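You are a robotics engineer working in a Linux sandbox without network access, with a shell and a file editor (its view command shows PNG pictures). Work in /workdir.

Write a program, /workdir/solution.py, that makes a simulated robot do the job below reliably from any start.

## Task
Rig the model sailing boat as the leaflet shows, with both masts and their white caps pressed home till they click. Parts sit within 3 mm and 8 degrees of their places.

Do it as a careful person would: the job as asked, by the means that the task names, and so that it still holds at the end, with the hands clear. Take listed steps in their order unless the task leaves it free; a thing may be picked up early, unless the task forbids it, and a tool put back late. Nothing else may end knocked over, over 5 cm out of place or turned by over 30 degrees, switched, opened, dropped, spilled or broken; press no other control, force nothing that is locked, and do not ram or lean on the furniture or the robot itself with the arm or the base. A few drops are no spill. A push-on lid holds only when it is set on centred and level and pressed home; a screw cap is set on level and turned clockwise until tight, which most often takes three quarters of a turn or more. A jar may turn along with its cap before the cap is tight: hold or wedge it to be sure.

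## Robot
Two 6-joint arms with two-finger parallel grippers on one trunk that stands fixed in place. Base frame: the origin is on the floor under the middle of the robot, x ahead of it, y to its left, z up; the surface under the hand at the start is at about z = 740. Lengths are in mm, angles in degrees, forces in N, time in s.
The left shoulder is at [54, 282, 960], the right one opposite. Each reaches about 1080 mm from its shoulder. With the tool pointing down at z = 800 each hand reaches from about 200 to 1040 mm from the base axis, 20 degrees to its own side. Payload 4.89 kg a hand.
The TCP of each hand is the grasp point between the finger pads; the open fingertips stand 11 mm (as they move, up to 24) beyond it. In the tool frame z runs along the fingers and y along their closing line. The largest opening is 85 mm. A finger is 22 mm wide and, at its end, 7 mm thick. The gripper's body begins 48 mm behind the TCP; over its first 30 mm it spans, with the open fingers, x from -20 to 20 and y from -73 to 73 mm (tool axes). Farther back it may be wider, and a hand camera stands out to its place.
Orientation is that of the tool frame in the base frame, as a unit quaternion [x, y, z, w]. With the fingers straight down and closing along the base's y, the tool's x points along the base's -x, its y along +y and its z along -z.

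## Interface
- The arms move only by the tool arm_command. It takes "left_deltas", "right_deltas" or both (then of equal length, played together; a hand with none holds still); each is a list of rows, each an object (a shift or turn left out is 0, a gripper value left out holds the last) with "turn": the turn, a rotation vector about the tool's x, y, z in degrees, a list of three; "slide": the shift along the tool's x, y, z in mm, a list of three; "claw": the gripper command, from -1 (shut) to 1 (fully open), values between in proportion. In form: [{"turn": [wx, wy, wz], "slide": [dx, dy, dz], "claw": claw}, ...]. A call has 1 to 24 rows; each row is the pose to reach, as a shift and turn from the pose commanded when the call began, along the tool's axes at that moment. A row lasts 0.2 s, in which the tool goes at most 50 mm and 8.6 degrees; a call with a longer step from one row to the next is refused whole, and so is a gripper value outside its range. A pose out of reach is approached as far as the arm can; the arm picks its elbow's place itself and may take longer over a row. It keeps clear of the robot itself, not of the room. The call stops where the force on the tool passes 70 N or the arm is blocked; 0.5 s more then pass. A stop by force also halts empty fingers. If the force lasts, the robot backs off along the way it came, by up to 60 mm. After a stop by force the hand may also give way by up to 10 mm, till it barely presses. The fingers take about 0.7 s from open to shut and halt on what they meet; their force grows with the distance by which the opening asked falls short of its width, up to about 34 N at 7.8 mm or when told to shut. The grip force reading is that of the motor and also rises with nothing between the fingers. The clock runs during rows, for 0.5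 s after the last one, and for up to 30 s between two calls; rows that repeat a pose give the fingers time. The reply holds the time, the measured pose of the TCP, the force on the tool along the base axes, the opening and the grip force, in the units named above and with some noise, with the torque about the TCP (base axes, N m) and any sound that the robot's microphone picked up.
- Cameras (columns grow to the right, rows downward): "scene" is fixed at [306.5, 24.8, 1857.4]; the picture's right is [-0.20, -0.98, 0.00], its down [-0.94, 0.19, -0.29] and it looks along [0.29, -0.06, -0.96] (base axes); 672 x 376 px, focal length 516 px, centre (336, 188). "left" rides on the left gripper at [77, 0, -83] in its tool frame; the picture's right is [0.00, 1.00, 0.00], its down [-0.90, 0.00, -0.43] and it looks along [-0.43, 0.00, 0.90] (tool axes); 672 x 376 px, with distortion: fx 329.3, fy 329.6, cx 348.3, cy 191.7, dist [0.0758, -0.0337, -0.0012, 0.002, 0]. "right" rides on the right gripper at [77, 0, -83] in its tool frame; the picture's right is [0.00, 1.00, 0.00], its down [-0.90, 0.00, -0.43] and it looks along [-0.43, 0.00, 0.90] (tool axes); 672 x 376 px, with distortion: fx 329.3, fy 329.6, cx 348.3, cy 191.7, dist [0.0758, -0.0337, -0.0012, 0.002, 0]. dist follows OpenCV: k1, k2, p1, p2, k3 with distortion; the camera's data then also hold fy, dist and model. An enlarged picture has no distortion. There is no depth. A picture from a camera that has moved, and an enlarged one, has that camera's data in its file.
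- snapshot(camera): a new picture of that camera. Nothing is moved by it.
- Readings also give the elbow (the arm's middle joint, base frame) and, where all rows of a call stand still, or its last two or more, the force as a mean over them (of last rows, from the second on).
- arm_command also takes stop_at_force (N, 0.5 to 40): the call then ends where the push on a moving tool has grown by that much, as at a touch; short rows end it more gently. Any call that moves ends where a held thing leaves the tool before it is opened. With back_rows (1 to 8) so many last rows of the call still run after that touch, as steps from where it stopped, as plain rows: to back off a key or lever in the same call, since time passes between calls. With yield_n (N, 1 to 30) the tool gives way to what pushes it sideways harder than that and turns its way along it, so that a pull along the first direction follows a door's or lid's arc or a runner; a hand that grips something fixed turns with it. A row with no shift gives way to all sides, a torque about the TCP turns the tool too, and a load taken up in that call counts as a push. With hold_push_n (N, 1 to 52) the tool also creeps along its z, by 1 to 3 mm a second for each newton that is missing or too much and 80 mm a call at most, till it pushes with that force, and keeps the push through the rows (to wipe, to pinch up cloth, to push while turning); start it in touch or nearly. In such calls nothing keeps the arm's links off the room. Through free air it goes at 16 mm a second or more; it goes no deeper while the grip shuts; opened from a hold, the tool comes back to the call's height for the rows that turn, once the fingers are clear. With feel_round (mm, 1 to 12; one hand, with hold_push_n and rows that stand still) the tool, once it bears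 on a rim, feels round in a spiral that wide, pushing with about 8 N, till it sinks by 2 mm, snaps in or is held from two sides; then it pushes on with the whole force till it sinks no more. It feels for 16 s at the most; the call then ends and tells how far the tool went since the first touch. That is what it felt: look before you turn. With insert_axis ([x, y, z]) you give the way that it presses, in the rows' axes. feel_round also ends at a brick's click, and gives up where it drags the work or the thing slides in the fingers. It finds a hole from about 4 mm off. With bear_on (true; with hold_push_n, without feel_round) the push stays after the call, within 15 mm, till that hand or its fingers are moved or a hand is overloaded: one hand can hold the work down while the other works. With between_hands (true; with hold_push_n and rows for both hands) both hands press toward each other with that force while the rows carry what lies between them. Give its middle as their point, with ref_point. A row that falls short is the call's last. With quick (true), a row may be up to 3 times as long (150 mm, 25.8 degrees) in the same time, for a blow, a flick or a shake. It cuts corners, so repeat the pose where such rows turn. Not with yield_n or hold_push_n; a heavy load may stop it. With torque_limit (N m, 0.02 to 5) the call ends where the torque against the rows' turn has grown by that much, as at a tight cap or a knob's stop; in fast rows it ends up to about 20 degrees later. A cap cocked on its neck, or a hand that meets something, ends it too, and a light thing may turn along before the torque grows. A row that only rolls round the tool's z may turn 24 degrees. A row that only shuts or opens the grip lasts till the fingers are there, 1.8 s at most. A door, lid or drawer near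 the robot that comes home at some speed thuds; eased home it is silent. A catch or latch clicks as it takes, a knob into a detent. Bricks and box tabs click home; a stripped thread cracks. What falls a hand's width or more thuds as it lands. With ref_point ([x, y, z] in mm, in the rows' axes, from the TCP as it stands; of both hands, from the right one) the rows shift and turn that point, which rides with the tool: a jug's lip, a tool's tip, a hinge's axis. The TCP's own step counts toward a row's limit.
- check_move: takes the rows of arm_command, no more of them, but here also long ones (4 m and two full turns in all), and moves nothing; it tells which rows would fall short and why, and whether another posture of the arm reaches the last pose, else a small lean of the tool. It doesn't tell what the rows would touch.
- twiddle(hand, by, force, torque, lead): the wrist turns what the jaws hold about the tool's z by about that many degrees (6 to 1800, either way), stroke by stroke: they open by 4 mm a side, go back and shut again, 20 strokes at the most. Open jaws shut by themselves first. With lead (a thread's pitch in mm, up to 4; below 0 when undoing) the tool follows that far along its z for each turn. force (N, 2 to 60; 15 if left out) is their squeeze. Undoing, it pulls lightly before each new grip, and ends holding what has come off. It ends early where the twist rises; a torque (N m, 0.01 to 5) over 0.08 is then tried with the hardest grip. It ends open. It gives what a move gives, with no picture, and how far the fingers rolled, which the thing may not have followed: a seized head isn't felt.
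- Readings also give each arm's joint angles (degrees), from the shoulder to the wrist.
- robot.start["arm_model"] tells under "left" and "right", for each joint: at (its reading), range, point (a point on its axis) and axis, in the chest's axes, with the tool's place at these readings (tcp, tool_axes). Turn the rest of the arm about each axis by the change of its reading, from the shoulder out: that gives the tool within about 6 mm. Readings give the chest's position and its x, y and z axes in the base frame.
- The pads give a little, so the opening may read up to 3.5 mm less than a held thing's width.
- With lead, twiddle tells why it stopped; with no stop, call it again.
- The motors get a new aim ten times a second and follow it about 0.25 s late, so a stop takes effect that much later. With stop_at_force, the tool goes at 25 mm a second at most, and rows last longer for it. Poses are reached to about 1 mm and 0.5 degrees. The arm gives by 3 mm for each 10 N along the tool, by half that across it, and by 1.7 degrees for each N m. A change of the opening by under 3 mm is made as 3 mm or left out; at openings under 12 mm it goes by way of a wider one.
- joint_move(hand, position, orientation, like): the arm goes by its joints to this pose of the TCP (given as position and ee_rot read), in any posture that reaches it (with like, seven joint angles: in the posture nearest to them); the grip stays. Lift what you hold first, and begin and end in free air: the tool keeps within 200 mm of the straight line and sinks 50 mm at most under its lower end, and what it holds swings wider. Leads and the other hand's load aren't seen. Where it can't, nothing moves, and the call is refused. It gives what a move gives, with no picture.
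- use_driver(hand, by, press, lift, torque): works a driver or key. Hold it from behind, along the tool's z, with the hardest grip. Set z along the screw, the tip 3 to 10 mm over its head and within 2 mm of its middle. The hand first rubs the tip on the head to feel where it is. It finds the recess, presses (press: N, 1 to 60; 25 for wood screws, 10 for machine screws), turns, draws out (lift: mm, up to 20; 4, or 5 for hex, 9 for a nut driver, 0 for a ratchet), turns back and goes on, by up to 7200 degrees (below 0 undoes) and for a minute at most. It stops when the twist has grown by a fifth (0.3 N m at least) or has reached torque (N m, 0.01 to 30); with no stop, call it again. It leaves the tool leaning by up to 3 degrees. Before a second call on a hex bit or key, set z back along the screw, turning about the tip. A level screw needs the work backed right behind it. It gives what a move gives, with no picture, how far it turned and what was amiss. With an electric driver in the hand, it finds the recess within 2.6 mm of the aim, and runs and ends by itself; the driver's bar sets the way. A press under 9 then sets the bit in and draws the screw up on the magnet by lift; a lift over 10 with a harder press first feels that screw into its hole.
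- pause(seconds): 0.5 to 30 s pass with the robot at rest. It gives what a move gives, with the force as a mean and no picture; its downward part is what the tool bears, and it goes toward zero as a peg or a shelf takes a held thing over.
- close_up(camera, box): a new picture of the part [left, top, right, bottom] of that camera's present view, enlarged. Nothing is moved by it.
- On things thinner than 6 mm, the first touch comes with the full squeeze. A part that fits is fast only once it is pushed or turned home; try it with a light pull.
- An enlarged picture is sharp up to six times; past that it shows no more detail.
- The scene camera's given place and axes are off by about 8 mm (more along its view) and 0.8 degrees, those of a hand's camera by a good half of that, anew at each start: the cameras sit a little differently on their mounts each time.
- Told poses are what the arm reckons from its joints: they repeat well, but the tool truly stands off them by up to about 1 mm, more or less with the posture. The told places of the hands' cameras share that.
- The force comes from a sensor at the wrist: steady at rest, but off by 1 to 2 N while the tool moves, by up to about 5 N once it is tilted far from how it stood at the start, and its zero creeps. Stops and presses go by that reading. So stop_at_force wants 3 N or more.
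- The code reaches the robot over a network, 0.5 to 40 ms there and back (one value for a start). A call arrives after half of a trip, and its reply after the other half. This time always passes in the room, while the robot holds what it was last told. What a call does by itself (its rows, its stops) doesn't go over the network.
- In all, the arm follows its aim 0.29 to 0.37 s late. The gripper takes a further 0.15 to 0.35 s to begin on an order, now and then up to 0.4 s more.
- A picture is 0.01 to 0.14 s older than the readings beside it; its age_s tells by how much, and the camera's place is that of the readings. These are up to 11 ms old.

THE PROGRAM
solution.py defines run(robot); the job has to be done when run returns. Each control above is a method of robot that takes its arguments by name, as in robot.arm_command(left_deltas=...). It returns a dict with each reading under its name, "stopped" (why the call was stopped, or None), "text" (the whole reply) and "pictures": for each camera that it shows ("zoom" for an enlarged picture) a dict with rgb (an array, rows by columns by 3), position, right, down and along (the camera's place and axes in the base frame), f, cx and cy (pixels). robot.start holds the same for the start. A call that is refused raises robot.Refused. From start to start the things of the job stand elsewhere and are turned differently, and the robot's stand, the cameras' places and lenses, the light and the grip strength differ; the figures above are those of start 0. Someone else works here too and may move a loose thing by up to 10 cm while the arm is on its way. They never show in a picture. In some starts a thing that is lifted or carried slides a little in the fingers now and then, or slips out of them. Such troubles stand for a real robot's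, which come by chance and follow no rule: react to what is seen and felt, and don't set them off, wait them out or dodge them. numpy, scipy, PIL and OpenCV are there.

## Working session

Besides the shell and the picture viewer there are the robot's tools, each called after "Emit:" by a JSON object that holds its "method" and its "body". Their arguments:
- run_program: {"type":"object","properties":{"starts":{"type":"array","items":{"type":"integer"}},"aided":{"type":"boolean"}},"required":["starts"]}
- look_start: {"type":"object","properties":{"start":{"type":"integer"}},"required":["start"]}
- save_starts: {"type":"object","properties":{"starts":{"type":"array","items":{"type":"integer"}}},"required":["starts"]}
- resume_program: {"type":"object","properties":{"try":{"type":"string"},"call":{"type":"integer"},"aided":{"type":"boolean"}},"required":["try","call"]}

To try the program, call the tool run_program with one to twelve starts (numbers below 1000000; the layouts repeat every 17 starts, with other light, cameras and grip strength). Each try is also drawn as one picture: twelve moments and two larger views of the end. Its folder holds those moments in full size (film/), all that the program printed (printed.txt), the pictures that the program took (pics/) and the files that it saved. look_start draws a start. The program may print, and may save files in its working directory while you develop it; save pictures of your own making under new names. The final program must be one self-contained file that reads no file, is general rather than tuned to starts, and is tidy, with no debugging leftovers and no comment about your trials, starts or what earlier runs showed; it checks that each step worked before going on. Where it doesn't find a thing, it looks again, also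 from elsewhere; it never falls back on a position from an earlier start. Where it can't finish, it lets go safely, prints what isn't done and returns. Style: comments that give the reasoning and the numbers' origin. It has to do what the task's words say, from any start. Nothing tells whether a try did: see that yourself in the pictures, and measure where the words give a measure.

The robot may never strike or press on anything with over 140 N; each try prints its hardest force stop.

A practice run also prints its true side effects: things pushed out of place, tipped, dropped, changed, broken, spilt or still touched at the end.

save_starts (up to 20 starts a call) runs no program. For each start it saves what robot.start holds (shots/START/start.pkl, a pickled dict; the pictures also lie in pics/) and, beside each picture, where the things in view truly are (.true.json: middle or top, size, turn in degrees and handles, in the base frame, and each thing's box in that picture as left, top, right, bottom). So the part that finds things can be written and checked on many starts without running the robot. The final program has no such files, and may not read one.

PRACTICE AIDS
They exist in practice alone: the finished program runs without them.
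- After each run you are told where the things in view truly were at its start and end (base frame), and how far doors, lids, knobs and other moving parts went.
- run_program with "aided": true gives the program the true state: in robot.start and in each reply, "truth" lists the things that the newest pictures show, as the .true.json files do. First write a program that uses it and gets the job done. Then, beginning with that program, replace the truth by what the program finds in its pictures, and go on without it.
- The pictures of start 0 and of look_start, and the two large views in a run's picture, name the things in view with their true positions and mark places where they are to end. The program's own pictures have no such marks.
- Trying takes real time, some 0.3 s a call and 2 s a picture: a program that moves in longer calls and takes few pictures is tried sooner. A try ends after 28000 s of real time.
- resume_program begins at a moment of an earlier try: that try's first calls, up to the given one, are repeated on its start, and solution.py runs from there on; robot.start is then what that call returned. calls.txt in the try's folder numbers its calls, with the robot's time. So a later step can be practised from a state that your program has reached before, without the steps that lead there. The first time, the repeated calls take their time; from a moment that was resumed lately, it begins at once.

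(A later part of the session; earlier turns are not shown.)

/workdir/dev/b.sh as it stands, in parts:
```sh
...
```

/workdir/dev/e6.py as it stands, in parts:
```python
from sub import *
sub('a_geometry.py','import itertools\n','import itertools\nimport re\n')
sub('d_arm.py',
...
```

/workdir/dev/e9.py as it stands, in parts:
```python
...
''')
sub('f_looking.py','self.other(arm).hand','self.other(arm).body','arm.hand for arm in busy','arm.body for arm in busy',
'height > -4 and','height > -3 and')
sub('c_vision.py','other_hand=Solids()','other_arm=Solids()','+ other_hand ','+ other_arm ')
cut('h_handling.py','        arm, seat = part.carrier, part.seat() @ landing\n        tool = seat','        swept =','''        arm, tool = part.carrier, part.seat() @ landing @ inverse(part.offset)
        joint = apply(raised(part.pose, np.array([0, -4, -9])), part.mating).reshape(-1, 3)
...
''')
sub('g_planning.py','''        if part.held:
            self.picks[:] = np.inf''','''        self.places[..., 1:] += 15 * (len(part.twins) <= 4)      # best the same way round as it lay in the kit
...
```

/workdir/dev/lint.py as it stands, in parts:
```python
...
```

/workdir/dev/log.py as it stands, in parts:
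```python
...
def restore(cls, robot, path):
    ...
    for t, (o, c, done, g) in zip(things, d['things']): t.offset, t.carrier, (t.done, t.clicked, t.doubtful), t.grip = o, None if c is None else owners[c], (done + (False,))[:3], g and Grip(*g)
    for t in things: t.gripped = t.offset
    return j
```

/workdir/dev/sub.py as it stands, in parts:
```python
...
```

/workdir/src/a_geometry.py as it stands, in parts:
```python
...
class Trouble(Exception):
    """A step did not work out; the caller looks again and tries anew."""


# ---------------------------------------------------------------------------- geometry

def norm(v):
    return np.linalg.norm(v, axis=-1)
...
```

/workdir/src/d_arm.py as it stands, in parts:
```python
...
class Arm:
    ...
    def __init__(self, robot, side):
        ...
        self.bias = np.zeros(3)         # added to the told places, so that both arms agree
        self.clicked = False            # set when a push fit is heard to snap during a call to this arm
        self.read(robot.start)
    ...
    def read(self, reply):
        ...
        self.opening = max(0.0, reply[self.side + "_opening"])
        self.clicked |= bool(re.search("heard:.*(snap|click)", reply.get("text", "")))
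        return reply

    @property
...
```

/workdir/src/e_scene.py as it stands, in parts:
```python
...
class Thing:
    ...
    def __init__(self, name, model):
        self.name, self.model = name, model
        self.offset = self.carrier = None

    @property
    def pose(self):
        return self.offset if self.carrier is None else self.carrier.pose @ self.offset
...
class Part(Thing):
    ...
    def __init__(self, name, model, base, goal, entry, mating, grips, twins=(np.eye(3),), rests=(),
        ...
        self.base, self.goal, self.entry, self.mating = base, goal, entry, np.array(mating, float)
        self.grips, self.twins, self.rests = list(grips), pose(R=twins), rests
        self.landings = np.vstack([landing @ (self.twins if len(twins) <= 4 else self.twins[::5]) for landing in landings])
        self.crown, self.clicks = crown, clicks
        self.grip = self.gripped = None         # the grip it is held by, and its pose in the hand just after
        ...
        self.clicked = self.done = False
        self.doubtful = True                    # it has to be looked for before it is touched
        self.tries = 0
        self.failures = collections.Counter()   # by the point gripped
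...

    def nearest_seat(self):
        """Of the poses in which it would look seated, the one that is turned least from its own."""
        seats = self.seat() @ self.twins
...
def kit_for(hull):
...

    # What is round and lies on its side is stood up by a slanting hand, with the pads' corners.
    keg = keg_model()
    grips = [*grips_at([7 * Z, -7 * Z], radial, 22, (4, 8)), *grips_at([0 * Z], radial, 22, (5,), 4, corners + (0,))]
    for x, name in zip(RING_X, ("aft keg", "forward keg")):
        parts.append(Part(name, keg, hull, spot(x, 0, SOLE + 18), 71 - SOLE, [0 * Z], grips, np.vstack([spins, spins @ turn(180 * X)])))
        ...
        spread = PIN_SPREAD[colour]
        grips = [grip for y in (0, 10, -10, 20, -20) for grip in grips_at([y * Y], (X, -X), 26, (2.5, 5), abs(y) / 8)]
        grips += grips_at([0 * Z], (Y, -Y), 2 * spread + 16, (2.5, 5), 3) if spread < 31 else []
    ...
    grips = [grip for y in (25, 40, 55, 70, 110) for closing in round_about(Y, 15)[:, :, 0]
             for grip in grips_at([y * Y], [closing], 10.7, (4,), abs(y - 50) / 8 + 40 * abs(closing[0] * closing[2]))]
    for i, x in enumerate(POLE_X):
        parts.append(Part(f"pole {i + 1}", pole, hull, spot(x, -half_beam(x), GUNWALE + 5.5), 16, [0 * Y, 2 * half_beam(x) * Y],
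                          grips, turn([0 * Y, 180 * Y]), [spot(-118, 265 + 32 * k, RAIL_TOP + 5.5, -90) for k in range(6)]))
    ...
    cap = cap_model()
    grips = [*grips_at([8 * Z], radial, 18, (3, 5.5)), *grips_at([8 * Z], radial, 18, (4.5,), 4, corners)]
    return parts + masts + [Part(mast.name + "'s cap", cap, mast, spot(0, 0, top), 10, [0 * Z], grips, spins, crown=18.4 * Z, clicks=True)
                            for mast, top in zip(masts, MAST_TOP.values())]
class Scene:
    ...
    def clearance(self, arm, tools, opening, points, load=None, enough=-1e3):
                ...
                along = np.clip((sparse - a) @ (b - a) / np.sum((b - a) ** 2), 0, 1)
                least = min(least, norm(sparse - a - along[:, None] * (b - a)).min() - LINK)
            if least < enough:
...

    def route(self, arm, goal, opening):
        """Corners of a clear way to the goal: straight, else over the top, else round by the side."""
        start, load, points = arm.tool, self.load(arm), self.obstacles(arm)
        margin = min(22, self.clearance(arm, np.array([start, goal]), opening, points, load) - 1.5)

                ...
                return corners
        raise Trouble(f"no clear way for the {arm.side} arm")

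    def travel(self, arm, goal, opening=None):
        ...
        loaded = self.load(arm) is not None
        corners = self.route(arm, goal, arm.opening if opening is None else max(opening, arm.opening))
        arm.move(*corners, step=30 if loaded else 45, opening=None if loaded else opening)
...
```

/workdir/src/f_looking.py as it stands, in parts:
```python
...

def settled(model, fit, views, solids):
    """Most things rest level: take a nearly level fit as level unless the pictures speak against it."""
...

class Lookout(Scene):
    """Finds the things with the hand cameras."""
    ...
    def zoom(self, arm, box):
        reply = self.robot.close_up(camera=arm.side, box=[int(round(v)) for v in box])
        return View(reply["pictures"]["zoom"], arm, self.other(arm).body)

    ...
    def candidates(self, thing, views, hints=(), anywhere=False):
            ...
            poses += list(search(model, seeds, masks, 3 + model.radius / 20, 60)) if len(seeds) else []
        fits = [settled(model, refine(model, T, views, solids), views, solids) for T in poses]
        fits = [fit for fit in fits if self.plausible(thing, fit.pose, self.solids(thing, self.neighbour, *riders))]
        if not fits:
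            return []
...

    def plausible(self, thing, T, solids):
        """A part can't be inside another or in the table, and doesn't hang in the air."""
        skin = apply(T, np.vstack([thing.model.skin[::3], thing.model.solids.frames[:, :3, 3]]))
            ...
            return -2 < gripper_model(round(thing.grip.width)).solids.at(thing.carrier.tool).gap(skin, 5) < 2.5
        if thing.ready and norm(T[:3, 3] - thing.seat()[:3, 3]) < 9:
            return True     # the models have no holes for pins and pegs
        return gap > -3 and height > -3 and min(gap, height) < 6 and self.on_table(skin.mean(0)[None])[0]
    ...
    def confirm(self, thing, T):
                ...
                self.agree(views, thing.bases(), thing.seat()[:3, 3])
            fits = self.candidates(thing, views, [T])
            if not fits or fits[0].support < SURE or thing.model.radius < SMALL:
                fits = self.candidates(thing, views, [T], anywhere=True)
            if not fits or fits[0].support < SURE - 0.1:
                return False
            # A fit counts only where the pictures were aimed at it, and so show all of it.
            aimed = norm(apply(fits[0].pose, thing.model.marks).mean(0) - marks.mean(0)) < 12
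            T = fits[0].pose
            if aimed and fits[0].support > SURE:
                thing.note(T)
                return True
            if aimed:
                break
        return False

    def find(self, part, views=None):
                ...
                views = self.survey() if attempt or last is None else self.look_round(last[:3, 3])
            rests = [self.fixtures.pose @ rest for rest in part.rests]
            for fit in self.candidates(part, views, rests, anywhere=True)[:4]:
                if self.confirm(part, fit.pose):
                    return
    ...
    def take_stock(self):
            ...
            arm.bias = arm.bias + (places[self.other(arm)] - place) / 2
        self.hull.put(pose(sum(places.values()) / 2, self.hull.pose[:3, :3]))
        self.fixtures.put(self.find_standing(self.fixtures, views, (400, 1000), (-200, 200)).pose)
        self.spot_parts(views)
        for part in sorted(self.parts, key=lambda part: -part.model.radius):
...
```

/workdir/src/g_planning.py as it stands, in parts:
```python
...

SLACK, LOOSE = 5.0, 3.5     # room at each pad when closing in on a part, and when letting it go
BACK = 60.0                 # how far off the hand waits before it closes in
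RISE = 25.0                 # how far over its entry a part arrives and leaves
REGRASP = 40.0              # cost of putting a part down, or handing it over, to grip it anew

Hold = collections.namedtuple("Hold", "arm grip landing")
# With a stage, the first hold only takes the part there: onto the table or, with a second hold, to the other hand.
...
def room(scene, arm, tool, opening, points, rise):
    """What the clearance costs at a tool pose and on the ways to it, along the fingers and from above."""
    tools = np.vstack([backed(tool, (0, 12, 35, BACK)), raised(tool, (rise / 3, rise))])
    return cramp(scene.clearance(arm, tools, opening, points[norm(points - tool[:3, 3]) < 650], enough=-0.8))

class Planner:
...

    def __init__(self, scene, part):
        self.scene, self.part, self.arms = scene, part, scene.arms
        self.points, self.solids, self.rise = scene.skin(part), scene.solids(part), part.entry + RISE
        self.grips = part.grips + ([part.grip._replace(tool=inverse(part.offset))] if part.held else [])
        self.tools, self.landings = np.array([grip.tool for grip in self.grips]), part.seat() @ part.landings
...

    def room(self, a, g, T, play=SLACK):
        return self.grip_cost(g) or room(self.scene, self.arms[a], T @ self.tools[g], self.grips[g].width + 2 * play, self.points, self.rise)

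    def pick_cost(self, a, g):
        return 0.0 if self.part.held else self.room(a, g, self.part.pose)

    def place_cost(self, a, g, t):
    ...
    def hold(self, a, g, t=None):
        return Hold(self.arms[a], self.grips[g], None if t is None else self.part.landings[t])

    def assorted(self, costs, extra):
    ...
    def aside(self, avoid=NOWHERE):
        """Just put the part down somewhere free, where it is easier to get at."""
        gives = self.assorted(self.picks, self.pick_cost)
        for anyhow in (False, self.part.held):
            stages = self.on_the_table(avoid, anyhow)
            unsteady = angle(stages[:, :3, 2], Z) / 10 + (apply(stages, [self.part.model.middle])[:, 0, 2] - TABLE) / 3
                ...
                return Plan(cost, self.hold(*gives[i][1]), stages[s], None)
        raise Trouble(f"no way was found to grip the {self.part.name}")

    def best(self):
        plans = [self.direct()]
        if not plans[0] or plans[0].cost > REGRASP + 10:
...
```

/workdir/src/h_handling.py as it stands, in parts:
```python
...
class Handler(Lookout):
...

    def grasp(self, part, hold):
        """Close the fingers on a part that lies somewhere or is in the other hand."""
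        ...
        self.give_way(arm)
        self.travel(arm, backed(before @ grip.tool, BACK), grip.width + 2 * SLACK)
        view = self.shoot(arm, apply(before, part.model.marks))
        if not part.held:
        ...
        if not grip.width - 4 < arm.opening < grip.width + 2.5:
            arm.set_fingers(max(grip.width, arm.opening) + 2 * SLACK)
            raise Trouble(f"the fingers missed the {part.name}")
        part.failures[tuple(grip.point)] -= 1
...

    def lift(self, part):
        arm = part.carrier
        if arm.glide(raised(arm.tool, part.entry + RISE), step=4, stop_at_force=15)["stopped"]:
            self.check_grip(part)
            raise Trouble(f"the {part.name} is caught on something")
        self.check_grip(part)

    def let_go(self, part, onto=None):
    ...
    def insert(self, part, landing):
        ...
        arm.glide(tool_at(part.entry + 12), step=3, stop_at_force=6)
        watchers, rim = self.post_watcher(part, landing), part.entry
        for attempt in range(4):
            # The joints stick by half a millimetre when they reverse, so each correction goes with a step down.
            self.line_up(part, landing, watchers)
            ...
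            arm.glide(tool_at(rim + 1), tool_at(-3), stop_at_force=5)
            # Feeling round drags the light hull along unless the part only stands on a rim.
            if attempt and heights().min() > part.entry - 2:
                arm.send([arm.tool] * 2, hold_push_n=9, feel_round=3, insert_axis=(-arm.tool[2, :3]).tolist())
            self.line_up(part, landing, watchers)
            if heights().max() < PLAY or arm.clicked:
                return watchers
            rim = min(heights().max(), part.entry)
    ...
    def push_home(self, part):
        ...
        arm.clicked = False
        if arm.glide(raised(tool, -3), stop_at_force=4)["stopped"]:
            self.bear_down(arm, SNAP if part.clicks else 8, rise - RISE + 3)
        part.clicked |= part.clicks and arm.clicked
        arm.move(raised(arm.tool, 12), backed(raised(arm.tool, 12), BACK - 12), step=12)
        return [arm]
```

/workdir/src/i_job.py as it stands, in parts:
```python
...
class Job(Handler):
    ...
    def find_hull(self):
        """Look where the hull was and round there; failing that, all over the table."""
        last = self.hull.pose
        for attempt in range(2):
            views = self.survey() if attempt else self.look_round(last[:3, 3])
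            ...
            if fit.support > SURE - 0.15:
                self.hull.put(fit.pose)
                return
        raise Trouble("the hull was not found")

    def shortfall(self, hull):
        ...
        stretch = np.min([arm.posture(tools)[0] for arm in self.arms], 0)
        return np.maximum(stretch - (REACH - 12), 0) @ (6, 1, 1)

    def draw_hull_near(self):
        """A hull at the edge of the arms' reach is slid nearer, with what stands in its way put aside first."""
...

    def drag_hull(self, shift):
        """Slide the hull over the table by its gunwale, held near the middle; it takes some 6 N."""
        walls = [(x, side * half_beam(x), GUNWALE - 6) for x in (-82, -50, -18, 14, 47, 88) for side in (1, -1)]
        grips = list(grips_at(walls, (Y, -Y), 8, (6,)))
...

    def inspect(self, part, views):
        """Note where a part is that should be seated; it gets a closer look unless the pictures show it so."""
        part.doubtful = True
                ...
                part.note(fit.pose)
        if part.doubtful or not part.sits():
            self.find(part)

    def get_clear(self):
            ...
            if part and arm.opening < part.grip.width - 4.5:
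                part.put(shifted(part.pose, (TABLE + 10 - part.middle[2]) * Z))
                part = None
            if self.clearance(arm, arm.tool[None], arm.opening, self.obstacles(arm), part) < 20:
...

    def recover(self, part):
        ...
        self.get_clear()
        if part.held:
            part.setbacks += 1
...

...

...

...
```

```bash
cd /workdir/dev && grep -n "cand .*cap" ../runs/024_start28/log.txt | awk '/#645|tilt [789][0-9]|tilt 10/' | head -8 | cut -c1-140; cat > q.py <<'EOF'
from lib import *
import re
h=Thing('hull',hull_model()); P={p.name:p for p in kit_for(h)}; M={k:p.model for k,p in P.items()}; M.update(hull=h.model,fixtures=fixtures_model(),easel=easel_model())
V=logged('024s28'); m=M["mainsail's cap"]; n=0; ims=[]
for line in open('/workdir/runs/024_start28/log.txt'):
    g=re.match(r"  cand \w+'s cap v(\d+)-(\d+) any \[([^\]]*)\] \[([^\]]*)\] yaw (\S+) tilt (\S+)",line)
    if g and 75<float(g[6])<105 and int(g[2])-int(g[1])==1 and float(g[3].split()[0])>.5 and n<6:
        vs=V[int(g[1]):int(g[2])+1]; p=np.array(g[4].split(),float); n+=1
        seeds=guesses(m,masks_for(vs),20000); seeds=seeds[norm(seeds[:,:3,3]-p)<25]
        fs=sorted([refine(m,T,vs) for T in search(m,seeds,masks_for(vs),3.5,60)],key=lambda f:-f.support)
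        print(g[1],g[3],'->',[(round(f.support,2),round(angle(f.pose[:3,2],Z)),round(angle(f.pose[:3,2],fs[0].pose[:3,2]))) for f in fs[:5]],brief(fs[0].pose))
        if n<3: ims+=[overlay(v,[(m,fs[0].pose)])[60:320,200:480] for v in vs]
show(ims,4)
EOF
python3 q.py 2>&1 | sed 's/np.float64//g' | cut -c1-250
```

```text
25:  cand foresail's cap v0-19 any [0.43 0.   0.  ] [755.7 315.9 748.1] yaw 173.6 tilt 90.0 1.5s
282:  cand foresail's cap v252-253 any [0.48 0.44 0.43] [741.2 246.5 747.5] yaw -157.4 tilt 81.3 0.9s
283:  cand foresail's cap v254-255  [0.48 0.36] [740.9 247.  746.6] yaw -171.9 tilt 75.1 0.2s
284:  cand foresail's cap v254-255 any [0.47 0.43 0.45] [740.9 247.  746.8] yaw -169.8 tilt 75.8 1.0s
286:  cand foresail's cap v256-257 any [0.58 0.44 0.42] [740.7 246.1 749.1] yaw -91.3 tilt 90.0 0.9s
302:  cand foresail's cap v308-309 any [0.71 0.71 0.49] [740.8 246.4 749.6] yaw -169.0 tilt 90.0 0.9s
307:  cand foresail's cap v313-314  [0.62 0.44 0.43] [740.4 246.6 749.2] yaw -165.2 tilt 87.8 0.2s
308:  cand foresail's cap v313-314 any [0.63 0.47 0.45] [740.4 246.4 749.4] yaw -84.3 tilt 90.0 0.9s
256 0.58 0.44 0.42 -> [((0.91), 89, 0), ((0.91), 89, 0), ((0.91), 89, 0), ((0.82), 87, 2), ((0.7), 80, 9)] [740.6 246.2 749. ] yaw -169.1 tilt 88.7
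308 0.71 0.71 0.49 -> [((0.83), 90, 0), ((0.82), 90, 0), ((0.82), 90, 0), ((0.6), 47, 43), ((0.54), 21, 87)] [740.9 246.5 749.2] yaw 11.2 tilt 90.1
313 0.63 0.47 0.45 -> [((0.9), 89, 0), ((0.9), 89, 0), ((0.89), 89, 0), ((0.89), 89, 0), ((0.88), 88, 0)] [740.4 246.5 749.3] yaw 7.7 tilt 88.8
318 0.72 0.45 0.4  -> [((0.89), 88, 0), ((0.88), 89, 1), ((0.88), 89, 1), ((0.78), 85, 3), ((0.78), 85, 4)] [740.4 246.4 749.2] yaw -155.3 tilt 88.3
323 0.71 0.4  0.37 -> [((0.92), 89, 0), ((0.92), 89, 0), ((0.91), 89, 0), ((0.91), 89, 0), ((0.91), 89, 0)] [740.4 246.8 749.7] yaw 14.2 tilt 89.1
328 0.7  0.45 0.46 -> [((0.92), 89, 0), ((0.92), 88, 1), ((0.92), 88, 0), ((0.92), 88, 1), ((0.92), 88, 1)] [740.6 246.2 748.7] yaw -169.2 tilt 88.9
```

View /tmp/m.png

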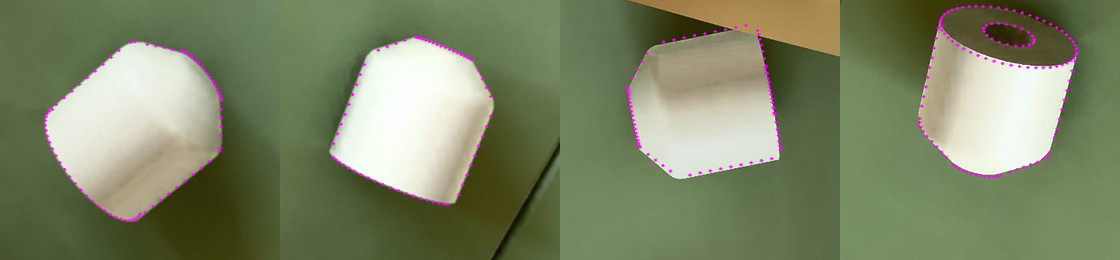

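```bash
cd /workdir/dev && cat > e.py <<'EOF'
from sub import *
# ---- arm: listen
sub('d_arm',
'''        self.clicked |= bool(re.search("heard:.*(snap|click)", reply.get("text", "")))
        return reply
''','''        return self.listen(reply)

    def listen(self, reply):
        self.clicked |= bool(re.search("heard:.*(snap|click)", reply.get("text", "")))
        return reply
''',
'# set when a push fit is heard to snap during a call to this arm','# set when a push fit is heard to snap')
# ---- scene
sub('e_scene',
'''        self.offset = self.carrier = None

''','''        self.offset = self.carrier = None
        self.doubtful = True            # it has to be looked for before it is touched

''',
'''        self.doubtful = True                    # it has to be looked for before it is touched
''','',
'''        self.grips, self.twins, self.rests = list(grips), pose(R=twins), rests
''','''        self.grips, self.twins, self.rests = list(grips), pose(R=twins), rests
        self.floors = {0, PLATE_TOP} | {round(apply(rest, model.skin)[:, 2].min()) for rest in rests}
''',
'''    # What is round and lies on its side is stood up by a slanting hand, with the pads' corners.
''','''    # What is round and lies on its side is stood up by a slanting hand, with the pads' corners.
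    # If it has rolled against something, it is first fetched out by its ends.
''',
'''*grips_at([0 * Z], radial, 22, (5,), 4, corners + (0,))]
''','''*grips_at([0 * Z], radial, 22, (5,), 4, corners + (0,)),
             *grips_at([0 * Z], (Z, -Z), 36, (0, 4), 8, corners + (0,))]
''',
'for y in (0, 10, -10, 20, -20) for','for y in (0, 10, -10, 20, -20, 29, -29) for',
'''abs(y - 50) / 8 + 40 * abs(closing[0] * closing[2]))]
''','''abs(y - 50) / 8 + 40 * abs(closing[0] * closing[2]))]
    grips += [*grips_at([0 * Z], radial, 18, (3,), 25), *grips_at([0 * Z], (Z, -Z), 11, (4,), 25)]
''',
'''*grips_at([8 * Z], radial, 18, (4.5,), 4, corners)]
''','''*grips_at([8 * Z], radial, 18, (4.5,), 4, corners),
             *grips_at([9.2 * Z], (Z, -Z), 18.4, (0, 4), 8, corners + (0,))]
''',
'''    def route(self, arm, goal, opening):
        """Corners of a clear way to the goal: straight, else over the top, else round by the side."""
        start, load, points = arm.tool, self.load(arm), self.obstacles(arm)
''','''    def route(self, arm, start, goal, opening):
        """Corners of a clear way to the goal: straight, else over the top, else round by the side."""
        load, points = self.load(arm), self.obstacles(arm)
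''',
'''        raise Trouble(f"no clear way for the {arm.side} arm")
''','''        if start is arm.home or goal is arm.home:
            raise Trouble(f"no clear way for the {arm.side} arm")
        return self.route(arm, start, arm.home, opening) + self.route(arm, arm.home, goal, opening)
''',
'self.route(arm, goal, arm.opening','self.route(arm, arm.tool, goal, arm.opening')
# ---- looking
cut('f_looking','def settled(','class Lookout','')
sub('f_looking',
'''        reply = self.robot.close_up(camera=arm.side, box=[int(round(v)) for v in box])
''','''        reply = arm.listen(self.robot.close_up(camera=arm.side, box=[int(round(v)) for v in box]))
''',
'''        fits = [settled(model, refine(model, T, views, solids), views, solids) for T in poses]
        fits = [fit for fit in fits if self.plausible(thing, fit.pose, self.solids(thing, self.neighbour, *riders))]
''','''        around = self.solids(thing, self.neighbour, *riders)
        fits = [refine(model, T, views, solids) for T in poses]
        fits = [next((option for option in self.settled(thing, fit, views, solids) if self.plausible(thing, option.pose, around)), None)
                for fit in fits]
        # A white or brown thing in the shade may lose its colour; a big one is never all in the shade.
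        fits = [fit for fit in fits if fit and (model.radius < SMALL or thing.near_seat(fit.pose) or tint(model, fit.pose, views, solids) > 0.15)]
''',
'''    def plausible(self, thing, T, solids):
''','''    def settled(self, part, fit, views, solids):
        """Most things rest level, on the table or a fixture: such poses near a fit that the pictures allow, then the fit."""
        model = part.model
        ups = np.vstack([model.ups, -model.ups]) @ fit.pose[:3, :3].T
        up, middle = ups[ups[:, 2].argmax()], apply(fit.pose, [model.middle])[0]
        if angle(up, Z) < 16 and fit.support > SURE - 0.2:
            level = pose(middle, turn(swing(up, Z))) @ shifted(fit.pose, -middle)
            way = middle - views[0].eye if len(views) == 1 else -Z          # one picture tells depth poorly
            rises = [TABLE + floor - apply(level, model.marks)[:, 2].min() for floor in part.floors]
            options = [refine(model, shifted(level, way * rise / min(way[2], -0.5 * norm(way))), views, solids, (3, 3, 0.15, 0.1, 0.1, 4))
                       for rise in rises if abs(rise) < 11.5 and not part.near_seat(level)]
            options.sort(key=lambda option: -option.support)
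            options.append(refine(model, level, views, solids, (2, 2, 2, 0.1, 0.1, 4)))
            yield from (option for option in options if option.support > fit.support - 0.05)
        yield fit

    def plausible(self, thing, T, solids):
''',
'''        if thing.ready and norm(T[:3, 3] - thing.seat()[:3, 3]) < 9:
''','''        if thing.near_seat(T):
''',
'''            fits = self.candidates(thing, views, [T])
            if not fits or fits[0].support < SURE or thing.model.radius < SMALL:
                fits = self.candidates(thing, views, [T], anywhere=True)
            if not fits or fits[0].support < SURE - 0.1:
                return False
            # A fit counts only where the pictures were aimed at it, and so show all of it.
            aimed = norm(apply(fits[0].pose, thing.model.marks).mean(0) - marks.mean(0)) < 12
            T = fits[0].pose
            if aimed and fits[0].support > SURE:
                thing.note(T)
                return True
            if aimed:
                break
        return False
''','''            hints = [T] + [rest for rest in self.rests(thing) if norm(rest[:3, 3] - T[:3, 3]) < 50][:1]
            fits = self.candidates(thing, views, hints)
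            if not fits or fits[0].support < SURE + 0.05 or thing.model.radius < SMALL:
                fits = self.candidates(thing, views, hints, anywhere=True)
            # A fit counts only where the pictures were aimed at it, and so show all of it.
            aimed = [fit for fit in fits[:2] if norm(apply(fit.pose, thing.model.marks).mean(0) - marks.mean(0)) < 12]
            if aimed and aimed[0].support > SURE and (aimed[0] is fits[0] or thing.model.radius < SMALL):
                thing.note(aimed[0].pose)
                return True
            if not fits or fits[0].support < SURE - 0.1 or aimed and aimed[0] is fits[0]:
                break
            T = fits[0].pose
        return False

    def rests(self, part):
        """The places in the fixtures that are for such a part and that no other has taken."""
        rests = [self.fixtures.pose @ rest for rest in part.rests]
        return [T for T in rests if self.plausible(part, T, self.solids(part))]
''',
'''            rests = [self.fixtures.pose @ rest for rest in part.rests]
            for fit in self.candidates(part, views, rests, anywhere=True)[:4]:
''','''            for fit in self.candidates(part, views, self.rests(part), anywhere=True)[:4]:
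''',
'''            rests = [self.fixtures.pose @ rest for rest in part.rests]
            rests = [T for T in rests if self.plausible(part, T, self.solids())][:1]
''','''            rests = self.rests(part)[:1]
''',
'''        self.hull.put(pose(sum(places.values()) / 2, self.hull.pose[:3, :3]))
''','''        self.hull.put(pose(sum(places.values()) / 2, self.hull.pose[:3, :3]))
        self.hull.doubtful = False
''')
sub('e_scene',
'''    def nearest_seat(self):
''','''    def near_seat(self, T):
        return self.ready and norm(T[:3, 3] - self.seat()[:3, 3]) < 9

    def nearest_seat(self):
''')
# ---- planning
sub('a_geometry','''    """A step did not work out; the caller looks again and tries anew."""
''','''    """A step did not work out; the caller looks again and tries anew."""


class HemmedIn(Trouble):
    """A part lies where no hand can get at it."""
''')
sub('g_planning',
'''    """What the clearance costs at a tool pose and on the ways to it, along the fingers and from above."""
    tools = np.vstack([backed(tool, (0, 12, 35, BACK)), raised(tool, (rise / 3, rise))])
''','''    """What the clearance costs at a tool pose and on the ways to it, along the fingers and from rise above."""
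    tools = np.vstack([backed(tool, (0, 12, 35, BACK)), raised(tool, (rise / 3, rise))])
''',
'''    def __init__(self, scene, part):
        self.scene, self.part, self.arms = scene, part, scene.arms
        self.points, self.solids, self.rise = scene.skin(part), scene.solids(part), part.entry + RISE
''','''    def __init__(self, scene, part, ignoring=()):
        self.scene, self.part, self.arms = scene, part, scene.arms
        self.points, self.solids, self.rise = scene.skin(part, *ignoring), scene.solids(part), part.entry + RISE
''',
'''    def room(self, a, g, T, play=SLACK):
        return self.grip_cost(g) or room(self.scene, self.arms[a], T @ self.tools[g], self.grips[g].width + 2 * play, self.points, self.rise)

    def pick_cost(self, a, g):
        return 0.0 if self.part.held else self.room(a, g, self.part.pose)
''','''    def room(self, a, g, T, play=SLACK, rise=None):
        return self.grip_cost(g) or room(self.scene, self.arms[a], T @ self.tools[g], self.grips[g].width + 2 * play, self.points, rise or self.rise)

    def pick_cost(self, a, g):
        """A part under an overhang is drawn out along the fingers, and one in a tight spot met with less slack."""
        if self.part.held:
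            return 0.0
        cost = self.room(a, g, self.part.pose)
        return cost if np.isfinite(cost) or not self.tight else REGRASP + self.room(a, g, self.part.pose, TIGHT, 3)
''',
'''    def __init__(self, scene, part, ignoring=()):
        self.scene, self.part, self.arms = scene, part, scene.arms
''','''    def __init__(self, scene, part, tight=False, ignoring=()):
        self.scene, self.part, self.arms, self.tight = scene, part, scene.arms, tight
''',
'''SLACK, LOOSE = 5.0, 3.5     # room at each pad when closing in on a part, and when letting it go
''','''SLACK, TIGHT = 5.0, 2.5     # room at each pad when closing in on a part, as a rule and at the least
LOOSE = 3.5                 # and when letting it go
''',
'''"arm grip landing")''','''"arm grip slack landing")''',
'''        return Hold(self.arms[a], self.grips[g], None if t is None else self.part.landings[t])
''','''        slack = TIGHT if self.tight and np.isinf(self.room(a, g, self.part.pose, rise=3)) else SLACK
        return Hold(self.arms[a], self.grips[g], slack, None if t is None else self.part.landings[t])
''',
'''        gives = self.assorted(self.picks, self.pick_cost)
        for anyhow in (False, self.part.held):
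''','''        gives = self.assorted(self.picks, self.pick_cost)
        for anyhow in (False, self.part.held or self.tight):
''',
'''        raise Trouble(f"no way was found to grip the {self.part.name}")
''','''        if self.part.held:
            raise Trouble(f"no place was found to put the {self.part.name} down")
        raise HemmedIn(f"no way was found to grip the {self.part.name}")
''')
EOF
python3 e.py; grep -n "anyhow" ../src/g_planning.py
```

```text
155:    def on_the_table(self, avoid=NOWHERE, anyhow=False, count=1500):
158:        anyhow: in any attitude instead, and as low there as the hand that holds it can come.
161:        if anyhow:
171:        return stages[free & (steady | anyhow) & self.scene.on_table(skins.reshape(-1, 3), 60).reshape(count, -1).all(1)]
219:        for anyhow in (False, self.part.held or self.tight):
220:            stages = self.on_the_table(avoid, anyhow)
```

```bash
cd /workdir/dev && cat > e.py <<'EOF'
from sub import *
sub('g_planning',
'''    def __init__(self, scene, part, tight=False, ignoring=()):
        self.scene, self.part, self.arms, self.tight = scene, part, scene.arms, tight
''','''    def __init__(self, scene, part, ignoring=()):
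        self.scene, self.part, self.arms = scene, part, scene.arms
''',
'''        """A part under an overhang is drawn out along the fingers, and one in a tight spot met with less slack."""
        if self.part.held:
            return 0.0
        cost = self.room(a, g, self.part.pose)
        return cost if np.isfinite(cost) or not self.tight else REGRASP + self.room(a, g, self.part.pose, TIGHT, 3)
''','''        return 0.0 if self.part.held else self.room(a, g, self.part.pose)
''',
'"arm grip slack landing")','"arm grip landing")',
'''        slack = TIGHT if self.tight and np.isinf(self.room(a, g, self.part.pose, rise=3)) else SLACK
        return Hold(self.arms[a], self.grips[g], slack, None''','''        return Hold(self.arms[a], self.grips[g], None''',
'(False, self.part.held or self.tight)','(False, self.part.held)',
'''        return self.grip_cost(g) or room(self.scene, self.arms[a], T @ self.tools[g], self.grips[g].width + 2 * play, self.points, rise or self.rise)
''','''        opening = self.grips[g].width + 2 * play
        return self.grip_cost(g) or room(self.scene, self.arms[a], T @ self.tools[g], opening, self.points, rise or self.rise)
''',
'''    def best(self):
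''','''    def squeeze_in(self, loose):
        """A hold with little slack and no room above, and the loose parts that have to go for it, as few as may be."""
        def in_the_way(a, g):
            tool, opening = self.part.pose @ self.tools[g], self.grips[g].width + 2 * TIGHT
            return [other for other in loose
                    if room(self.scene, self.arms[a], tool, opening, apply(other.pose, other.model.skin), CRAWL) > REGRASP]

        def extra(a, g):
            cost = self.room(a, g, self.part.pose, TIGHT, CRAWL)
            return cost + (np.isfinite(cost) and 3 * REGRASP * len(in_the_way(a, g)))

        for _, index in ranked(self.picks, extra, 3000):
            return self.hold(*index), in_the_way(*index)
        return None, []

    def best(self):
''',
'''REGRASP = 40.0 ''','''CRAWL = 3.0                 # how far a part under an overhang is raised before it is drawn out
REGRASP = 40.0 ''')
sub('e_scene',"norm(sparse - a - along[:, None] * (b - a)).min() - LINK)","norm(sparse - a - along[:, None] * (b - a)).min(initial=1e3) - LINK)")
sub('h_handling',
'''    def grasp(self, part, hold):''','''    def grasp(self, part, hold, slack=SLACK):''',
'''        self.travel(arm, backed(before @ grip.tool, BACK), grip.width + 2 * SLACK)
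''','''        self.travel(arm, backed(before @ grip.tool, BACK), grip.width + 2 * slack)
''',
'''            arm.set_fingers(max(grip.width, arm.opening) + 2 * SLACK)
''','''            arm.set_fingers(max(grip.width, arm.opening) + 2 * slack)
''',
'''    def lift(self, part):
        arm = part.carrier
        if arm.glide(raised(arm.tool, part.entry + RISE), step=4, stop_at_force=15)["stopped"]:
            self.check_grip(part)
            raise Trouble(f"the {part.name} is caught on something")
        self.check_grip(part)
''','''    def lift(self, part, crawl=False):
        """Raise a part that has just been gripped; with crawl, draw it out along the fingers instead."""
        arm = part.carrier
        low = raised(arm.tool, CRAWL)
        way = (low, backed(low, BACK)) if crawl else (raised(arm.tool, part.entry + RISE),)
        stopped = arm.glide(*way, step=4, stop_at_force=15)["stopped"]
        self.check_grip(part)
        if stopped:
            raise Trouble(f"the {part.name} is caught on something")
''',
'''            # Feeling round drags the light hull along unless the part only stands on a rim.
            if attempt and heights().min() > part.entry - 2:
                arm.send([arm.tool] * 2, hold_push_n=9, feel_round=3, insert_axis=(-arm.tool[2, :3]).tolist())
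            self.line_up(part, landing, watchers)
            if heights().max() < PLAY or arm.clicked:
''','''            # Once a part has entered, feeling round further than its play drags the light hull along.
            if attempt and heights().max() > play and not arm.clicked:
                radius = 3 if heights().min() > part.entry - 2 else 1.5
                arm.send([arm.tool] * 2, hold_push_n=9, feel_round=radius, insert_axis=(-arm.tool[2, :3]).tolist())
            self.line_up(part, landing, watchers)
            if heights().max() < play or arm.clicked:
''',
'''        watchers, rim = self.post_watcher(part, landing), part.entry
''','''        watchers, rim = self.post_watcher(part, landing), part.entry
        play = PLAY + 2 * part.clicks           # a push fit stands that much higher until it is pressed
''',
'''        if arm.glide(raised(tool, -3), stop_at_force=4)["stopped"]:
            self.bear_down(arm, SNAP if part.clicks else 8, rise - RISE + 3)
''','''        if arm.glide(raised(tool, -3), stop_at_force=4)["stopped"]:
            if not part.clicks:         # the board may be wedged aslant in its slot, so its top is drawn upright
                arm.glide(shifted(arm.tool, (home - crown) * (1, 1, 0) - Z), stop_at_force=5)
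            self.bear_down(arm, SNAP if part.clicks else 8, rise - RISE + 3)
''')
cut('i_job','    def draw_hull_near(self):','    def drag_hull(self, shift):','''    def slide_hull(self, off=None):
        """Slide the hull well into the arms' reach, and off a part that it hems in; False if that would gain little.

        Kegs and caps that stand in its way are put aside first.
        """
        hull = self.hull
        small = [part for part in self.known(off) if part.model.radius < SMALL and part.carrier is None]
        riders = [part for part in self.parts if part.carrier is not None]
        fixed = cKDTree(self.skin(hull, off, *small, *riders)[:, :2])
        whole, stand = (apply(hull.pose, np.unique(np.round(points / 5) * (5, 5, 0), axis=0))
                        for points in (hull.model.skin, hull.model.skin[hull.model.skin[:, 2] < STAND]))

        def swept(shift, points=whole):
            return (points + steps(0 * Z, shift, 15)[:, None]).reshape(-1, 3)

        def apart(part, points):
            return norm(points[:, :2] - part.middle[:2]).min()

        def gap(shift):
            return fixed.query(swept(shift)[:, :2], distance_upper_bound=20)[0].min()

        def cost(shift):
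            crowding = 0 if off is None else 4 * max(55 - apart(off, whole + shift), 0)
            return self.shortfall(shifted(hull.pose, shift)) + norm(shift) / 8 + crowding

        def extra(i):
            if gap(shifts[i]) < least_gap or off and apart(off, swept(shifts[i], stand)) < apart(off, stand) - 2:
                return np.inf
            return 10 * sum(apart(part, swept(shifts[i])) < 38 for part in small)

        shifts, least_gap = patch(range(-150, 41, 5), range(-200, 201, 10), [0]), min(12, gap(0 * Z) - 1)
        least, (i,) = next(ranked(np.array([cost(shift) for shift in shifts]), extra), (np.inf, [0]))
        if least > cost(0 * Z) - 25:
            return False
        for part in small:
            if part.doubtful or apart(part, swept(shifts[i])) < 38:
                self.find(part)
            if apart(part, swept(shifts[i])) < 38:
                self.carry_out(part, Planner(self, part).aside(swept(shifts[i])))
                self.find(part)
        self.drag_hull(shifts[i])
        return True

''')
sub('i_job',
'(-82, -50, -18, 14, 47, 88)','(-82, -50, -18, 14, 47, 92)',
'''        last = self.hull.pose
''','''        last, self.hull.doubtful = self.hull.pose, True
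''',
'''                self.hull.put(fit.pose)
                return
''','''                self.hull.put(fit.pose)
                self.hull.doubtful = False
                return
''',
'''        if part.doubtful or not part.sits():
            self.find(part)
''','''        if part.clicked and (part.doubtful or not part.sits()):
            part.note(part.seat())      # only a part that is home clicks
        elif part.doubtful or not part.sits():
            self.find(part)
''',
'''                part.put(shifted(part.pose, (TABLE + 10 - part.middle[2]) * Z))
                part = None
''','''                part.put(shifted(part.pose, (TABLE + 10 - part.middle[2]) * Z))
                part.doubtful, part = True, None
''',
'''    def inspect(self, part, views):
''','''    def fetch_out(self, part):
        """Get at a part that is hemmed in: by a tight grip, with loose parts moved first, or by sliding the hull off it."""
        loose = [other for other in self.known(part)[::-1] if other in self.parts and norm(other.middle - part.middle) < 250
                 and not other.clicked and not any(rider.base is other and rider.done for rider in self.parts)]
        hold, in_the_way = Planner(self, part, loose).squeeze_in(loose)
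        if hold is None:
            if not self.slide_hull(off=part):
                raise Trouble(f"no way was found to grip the {part.name}")
            return self.find(part)
        for other in in_the_way:
            self.carry_out(other, Planner(self, other).aside(apply(part.pose, part.model.marks) + 60 * COMPASS[:, None]))
        self.grasp(part, hold, TIGHT)
        self.lift(part, crawl=True)

    def inspect(self, part, views):
''',
'''            self.draw_hull_near()
''','''            self.slide_hull()
''',
'''            watchers = self.carry_out(part, Planner(self, part).best())
''','''            try:
                plan = Planner(self, part).best()
            except HemmedIn:
                return self.fetch_out(part)
            watchers = self.carry_out(part, plan)
''',
'''        part = next((part for part in self.parts if not part.done and part.ready and part.tries < TRIES), None)
''','''        part = next((part for part in self.parts if not part.done and part.ready and part.tries < TRIES), None)
        part = None if self.hull.doubtful else part         # nothing is safe to do round a hull that is lost
''')
cut('i_job','    def recover(self, part):','    def is_fast(self, part):','''    def recover(self, part):
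        """Get the hands clear, and see again where things are: what has dropped may have knocked others."""
        self.get_clear()
        for other in self.parts:
            if other.held:
                other.setbacks += 1
                other.failures[tuple(other.grip.point)] += 1
                self.travel(other.carrier, other.carrier.home)
        part.doubtful = not part.held
        self.audit(part.bases()[1:] if part.held else self.parts)

''')
cut('i_job','    def audit(self):','    def park(self):','''    def audit(self, parts):
        """See where the hull is, and that those of the parts that only lie in place still do."""
        self.find_hull()
        for part in parts:
            if part.done and not self.is_fast(part):
                with contextlib.suppress(Trouble):
                    self.inspect(part, [self.look(apply(part.pose, part.model.marks), [part])])
                part.done = part.sits() and not part.doubtful

''')
sub('i_job','self.attempt(self.audit)','self.attempt(self.audit, self.parts)','self.attempt(self.recover, part, times=2)','self.attempt(self.recover, part)',
'.aside(apply(part.pose, part.model.marks) + 60 * COMPASS[:, None]))','.aside(part.middle + 70 * COMPASS))')
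EOF
python3 e.py; sed -i 's/    for t in things: t.gripped = t.offset/    for t in things: t.gripped = t.offset\n    j.hull.doubtful = False/' log.py; cat run3.py; ./b.sh run3; sed -n '/def advance/,/part.done = /p' ../src/i_job.py
```

```text
_run = run
def run(robot): _run(Spy(robot))
lint [] 2404
    def advance(self, part):
        """One step toward the part's seat, from whatever state it is in."""
        if part.doubtful and not part.held:
            self.find(part)
        if part is self.parts[0] and not part.held and not part.started():
            self.slide_hull()
        watchers = None
        if part.held or not (part.sits() or part.started()):
            try:
                plan = Planner(self, part).best()
            except HemmedIn:
                return self.fetch_out(part)
            watchers = self.carry_out(part, plan)
        elif not part.sits() or part.clicked != part.clicks:
            watchers = self.push_home(part)
        if watchers:
            self.inspect(part, [self.shoot(arm, apply(part.seat(), part.model.marks), 25) for arm in watchers])
        part.done = part.sits() and part.clicked == part.clicks
```

```bash
cd /workdir/dev && cat > e.py <<'EOF'
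from sub import *
sub('i_job','''            if not self.slide_hull(off=part):
''','''            on_the_table = apply(part.pose, part.model.marks)[:, 2].min() < TABLE + PLATE_TOP + 3
            if not (on_the_table and self.slide_hull(off=part)):
''')
EOF
python3 e.py; cat > q.py <<'EOF'
from lib import *
import glob
print(sorted(int(f.split('_')[-1][:-4]) for f in glob.glob('/workdir/runs/024_start18/state_*'))[:8])
j=job_at('024s18',193); k=j.parts[1]; print(brief(k.pose), apply(inverse(j.hull.pose),[k.middle]))
t=time.time()
try: p=Planner(j,k).best(); print(p.cost,p.first.grip.point,p.first.grip.width)
except HemmedIn as e: print(e)
print(time.time()-t)
h,w=Planner(j,k).squeeze_in([]); print(h and (h.grip.point,h.grip.width,angle((k.pose@h.grip.tool)[:3,2],-Z)),w,time.time()-t)
j.drag_hull=lambda s:print('drag',s); j.find=lambda p:print('find',p.name); j.carry_out=lambda p,pl:print('aside',p.name)
print(j.slide_hull(off=k),time.time()-t)
EOF
python3 q.py; ./b.sh run3
```

```text
[70, 85, 163, 175, 193, 207, 221, 236]
[771.4 232.2 751.6] yaw -135.9 tilt 90.8 [[199.92  22.82  11.13]]
no way was found to grip the aft keg
67.92433571815491
(array([-0., -0., -7.]), 22, np.float64(30.192038656578266)) [] 70.46174645423889
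False 79.74855947494507
lint [] 2405
```

```bash
cd /workdir/dev && cat > q.py <<'EOF'
from lib import *
j=job_at('024s18',193); k=j.parts[1]
print(brief(j.hull.pose),brief(j.fixtures.pose),j.shortfall(j.hull.pose))
import matplotlib; matplotlib.use('Agg')
im=np.full((700,1200,3),255,np.uint8)
for t in j.known():
    for p in apply(t.pose,t.model.skin): cv2.circle(im,(int(600-p[1]*.9),int(1000-p[0]*.9)),1,(0,0,255) if t is k else (0,0,0),-1)
cv2.imwrite('/tmp/m.png',cv2.resize(im,None,fx=.6,fy=.6,interpolation=cv2.INTER_AREA))
for s in ((0,-50,0),(0,-100,0),(-30,-50,0),(30,-50,0),(-50,0,0)): print(s,j.shortfall(shifted(j.hull.pose,np.array(s))))
EOF
sed -i '/matplotlib/d' q.py; python3 q.py
```

```text
[820.8  37.1 740.4] yaw 97.7 tilt 0.2 [684.3 -26.4 740.4] yaw 180.0 tilt 0.2 165.67926833850242
(0, -50, 0) 281.4626247805094
(0, -100, 0) 426.5611676683643
(-30, -50, 0) 112.86907749658917
(30, -50, 0) 470.8343501054628
(-50, 0, 0) 0.0
```

View /tmp/m.png

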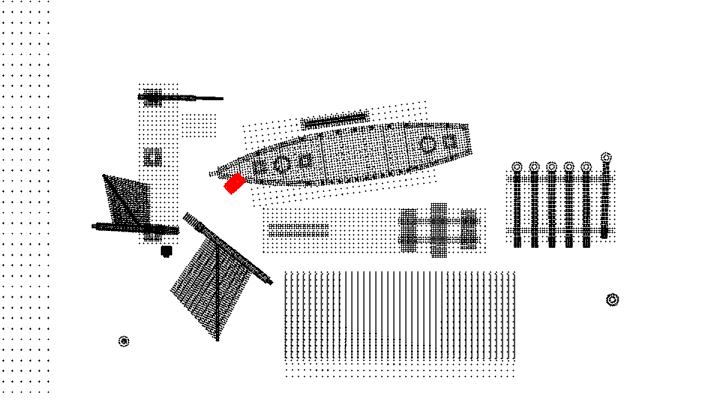

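```bash
cd /workdir/dev && cat > e.py <<'EOF'
from sub import *
sub('i_job','@ (6, 1, 1)','@ (0 if board.done else 6, 1, 1)')
EOF
python3 e.py; cat > q.py <<'EOF'
from lib import *
j=job_at('024s18',193); k=j.parts[1]
j.drag_hull=lambda s:print('drag',s); j.find=lambda p:print('find',p.name); j.carry_out=lambda p,pl:print('aside',p.name)
print(j.slide_hull(off=k))
EOF
python3 q.py; ./b.sh run3
```

```text
drag [  10. -120.    0.]
True
lint [] 2405
```

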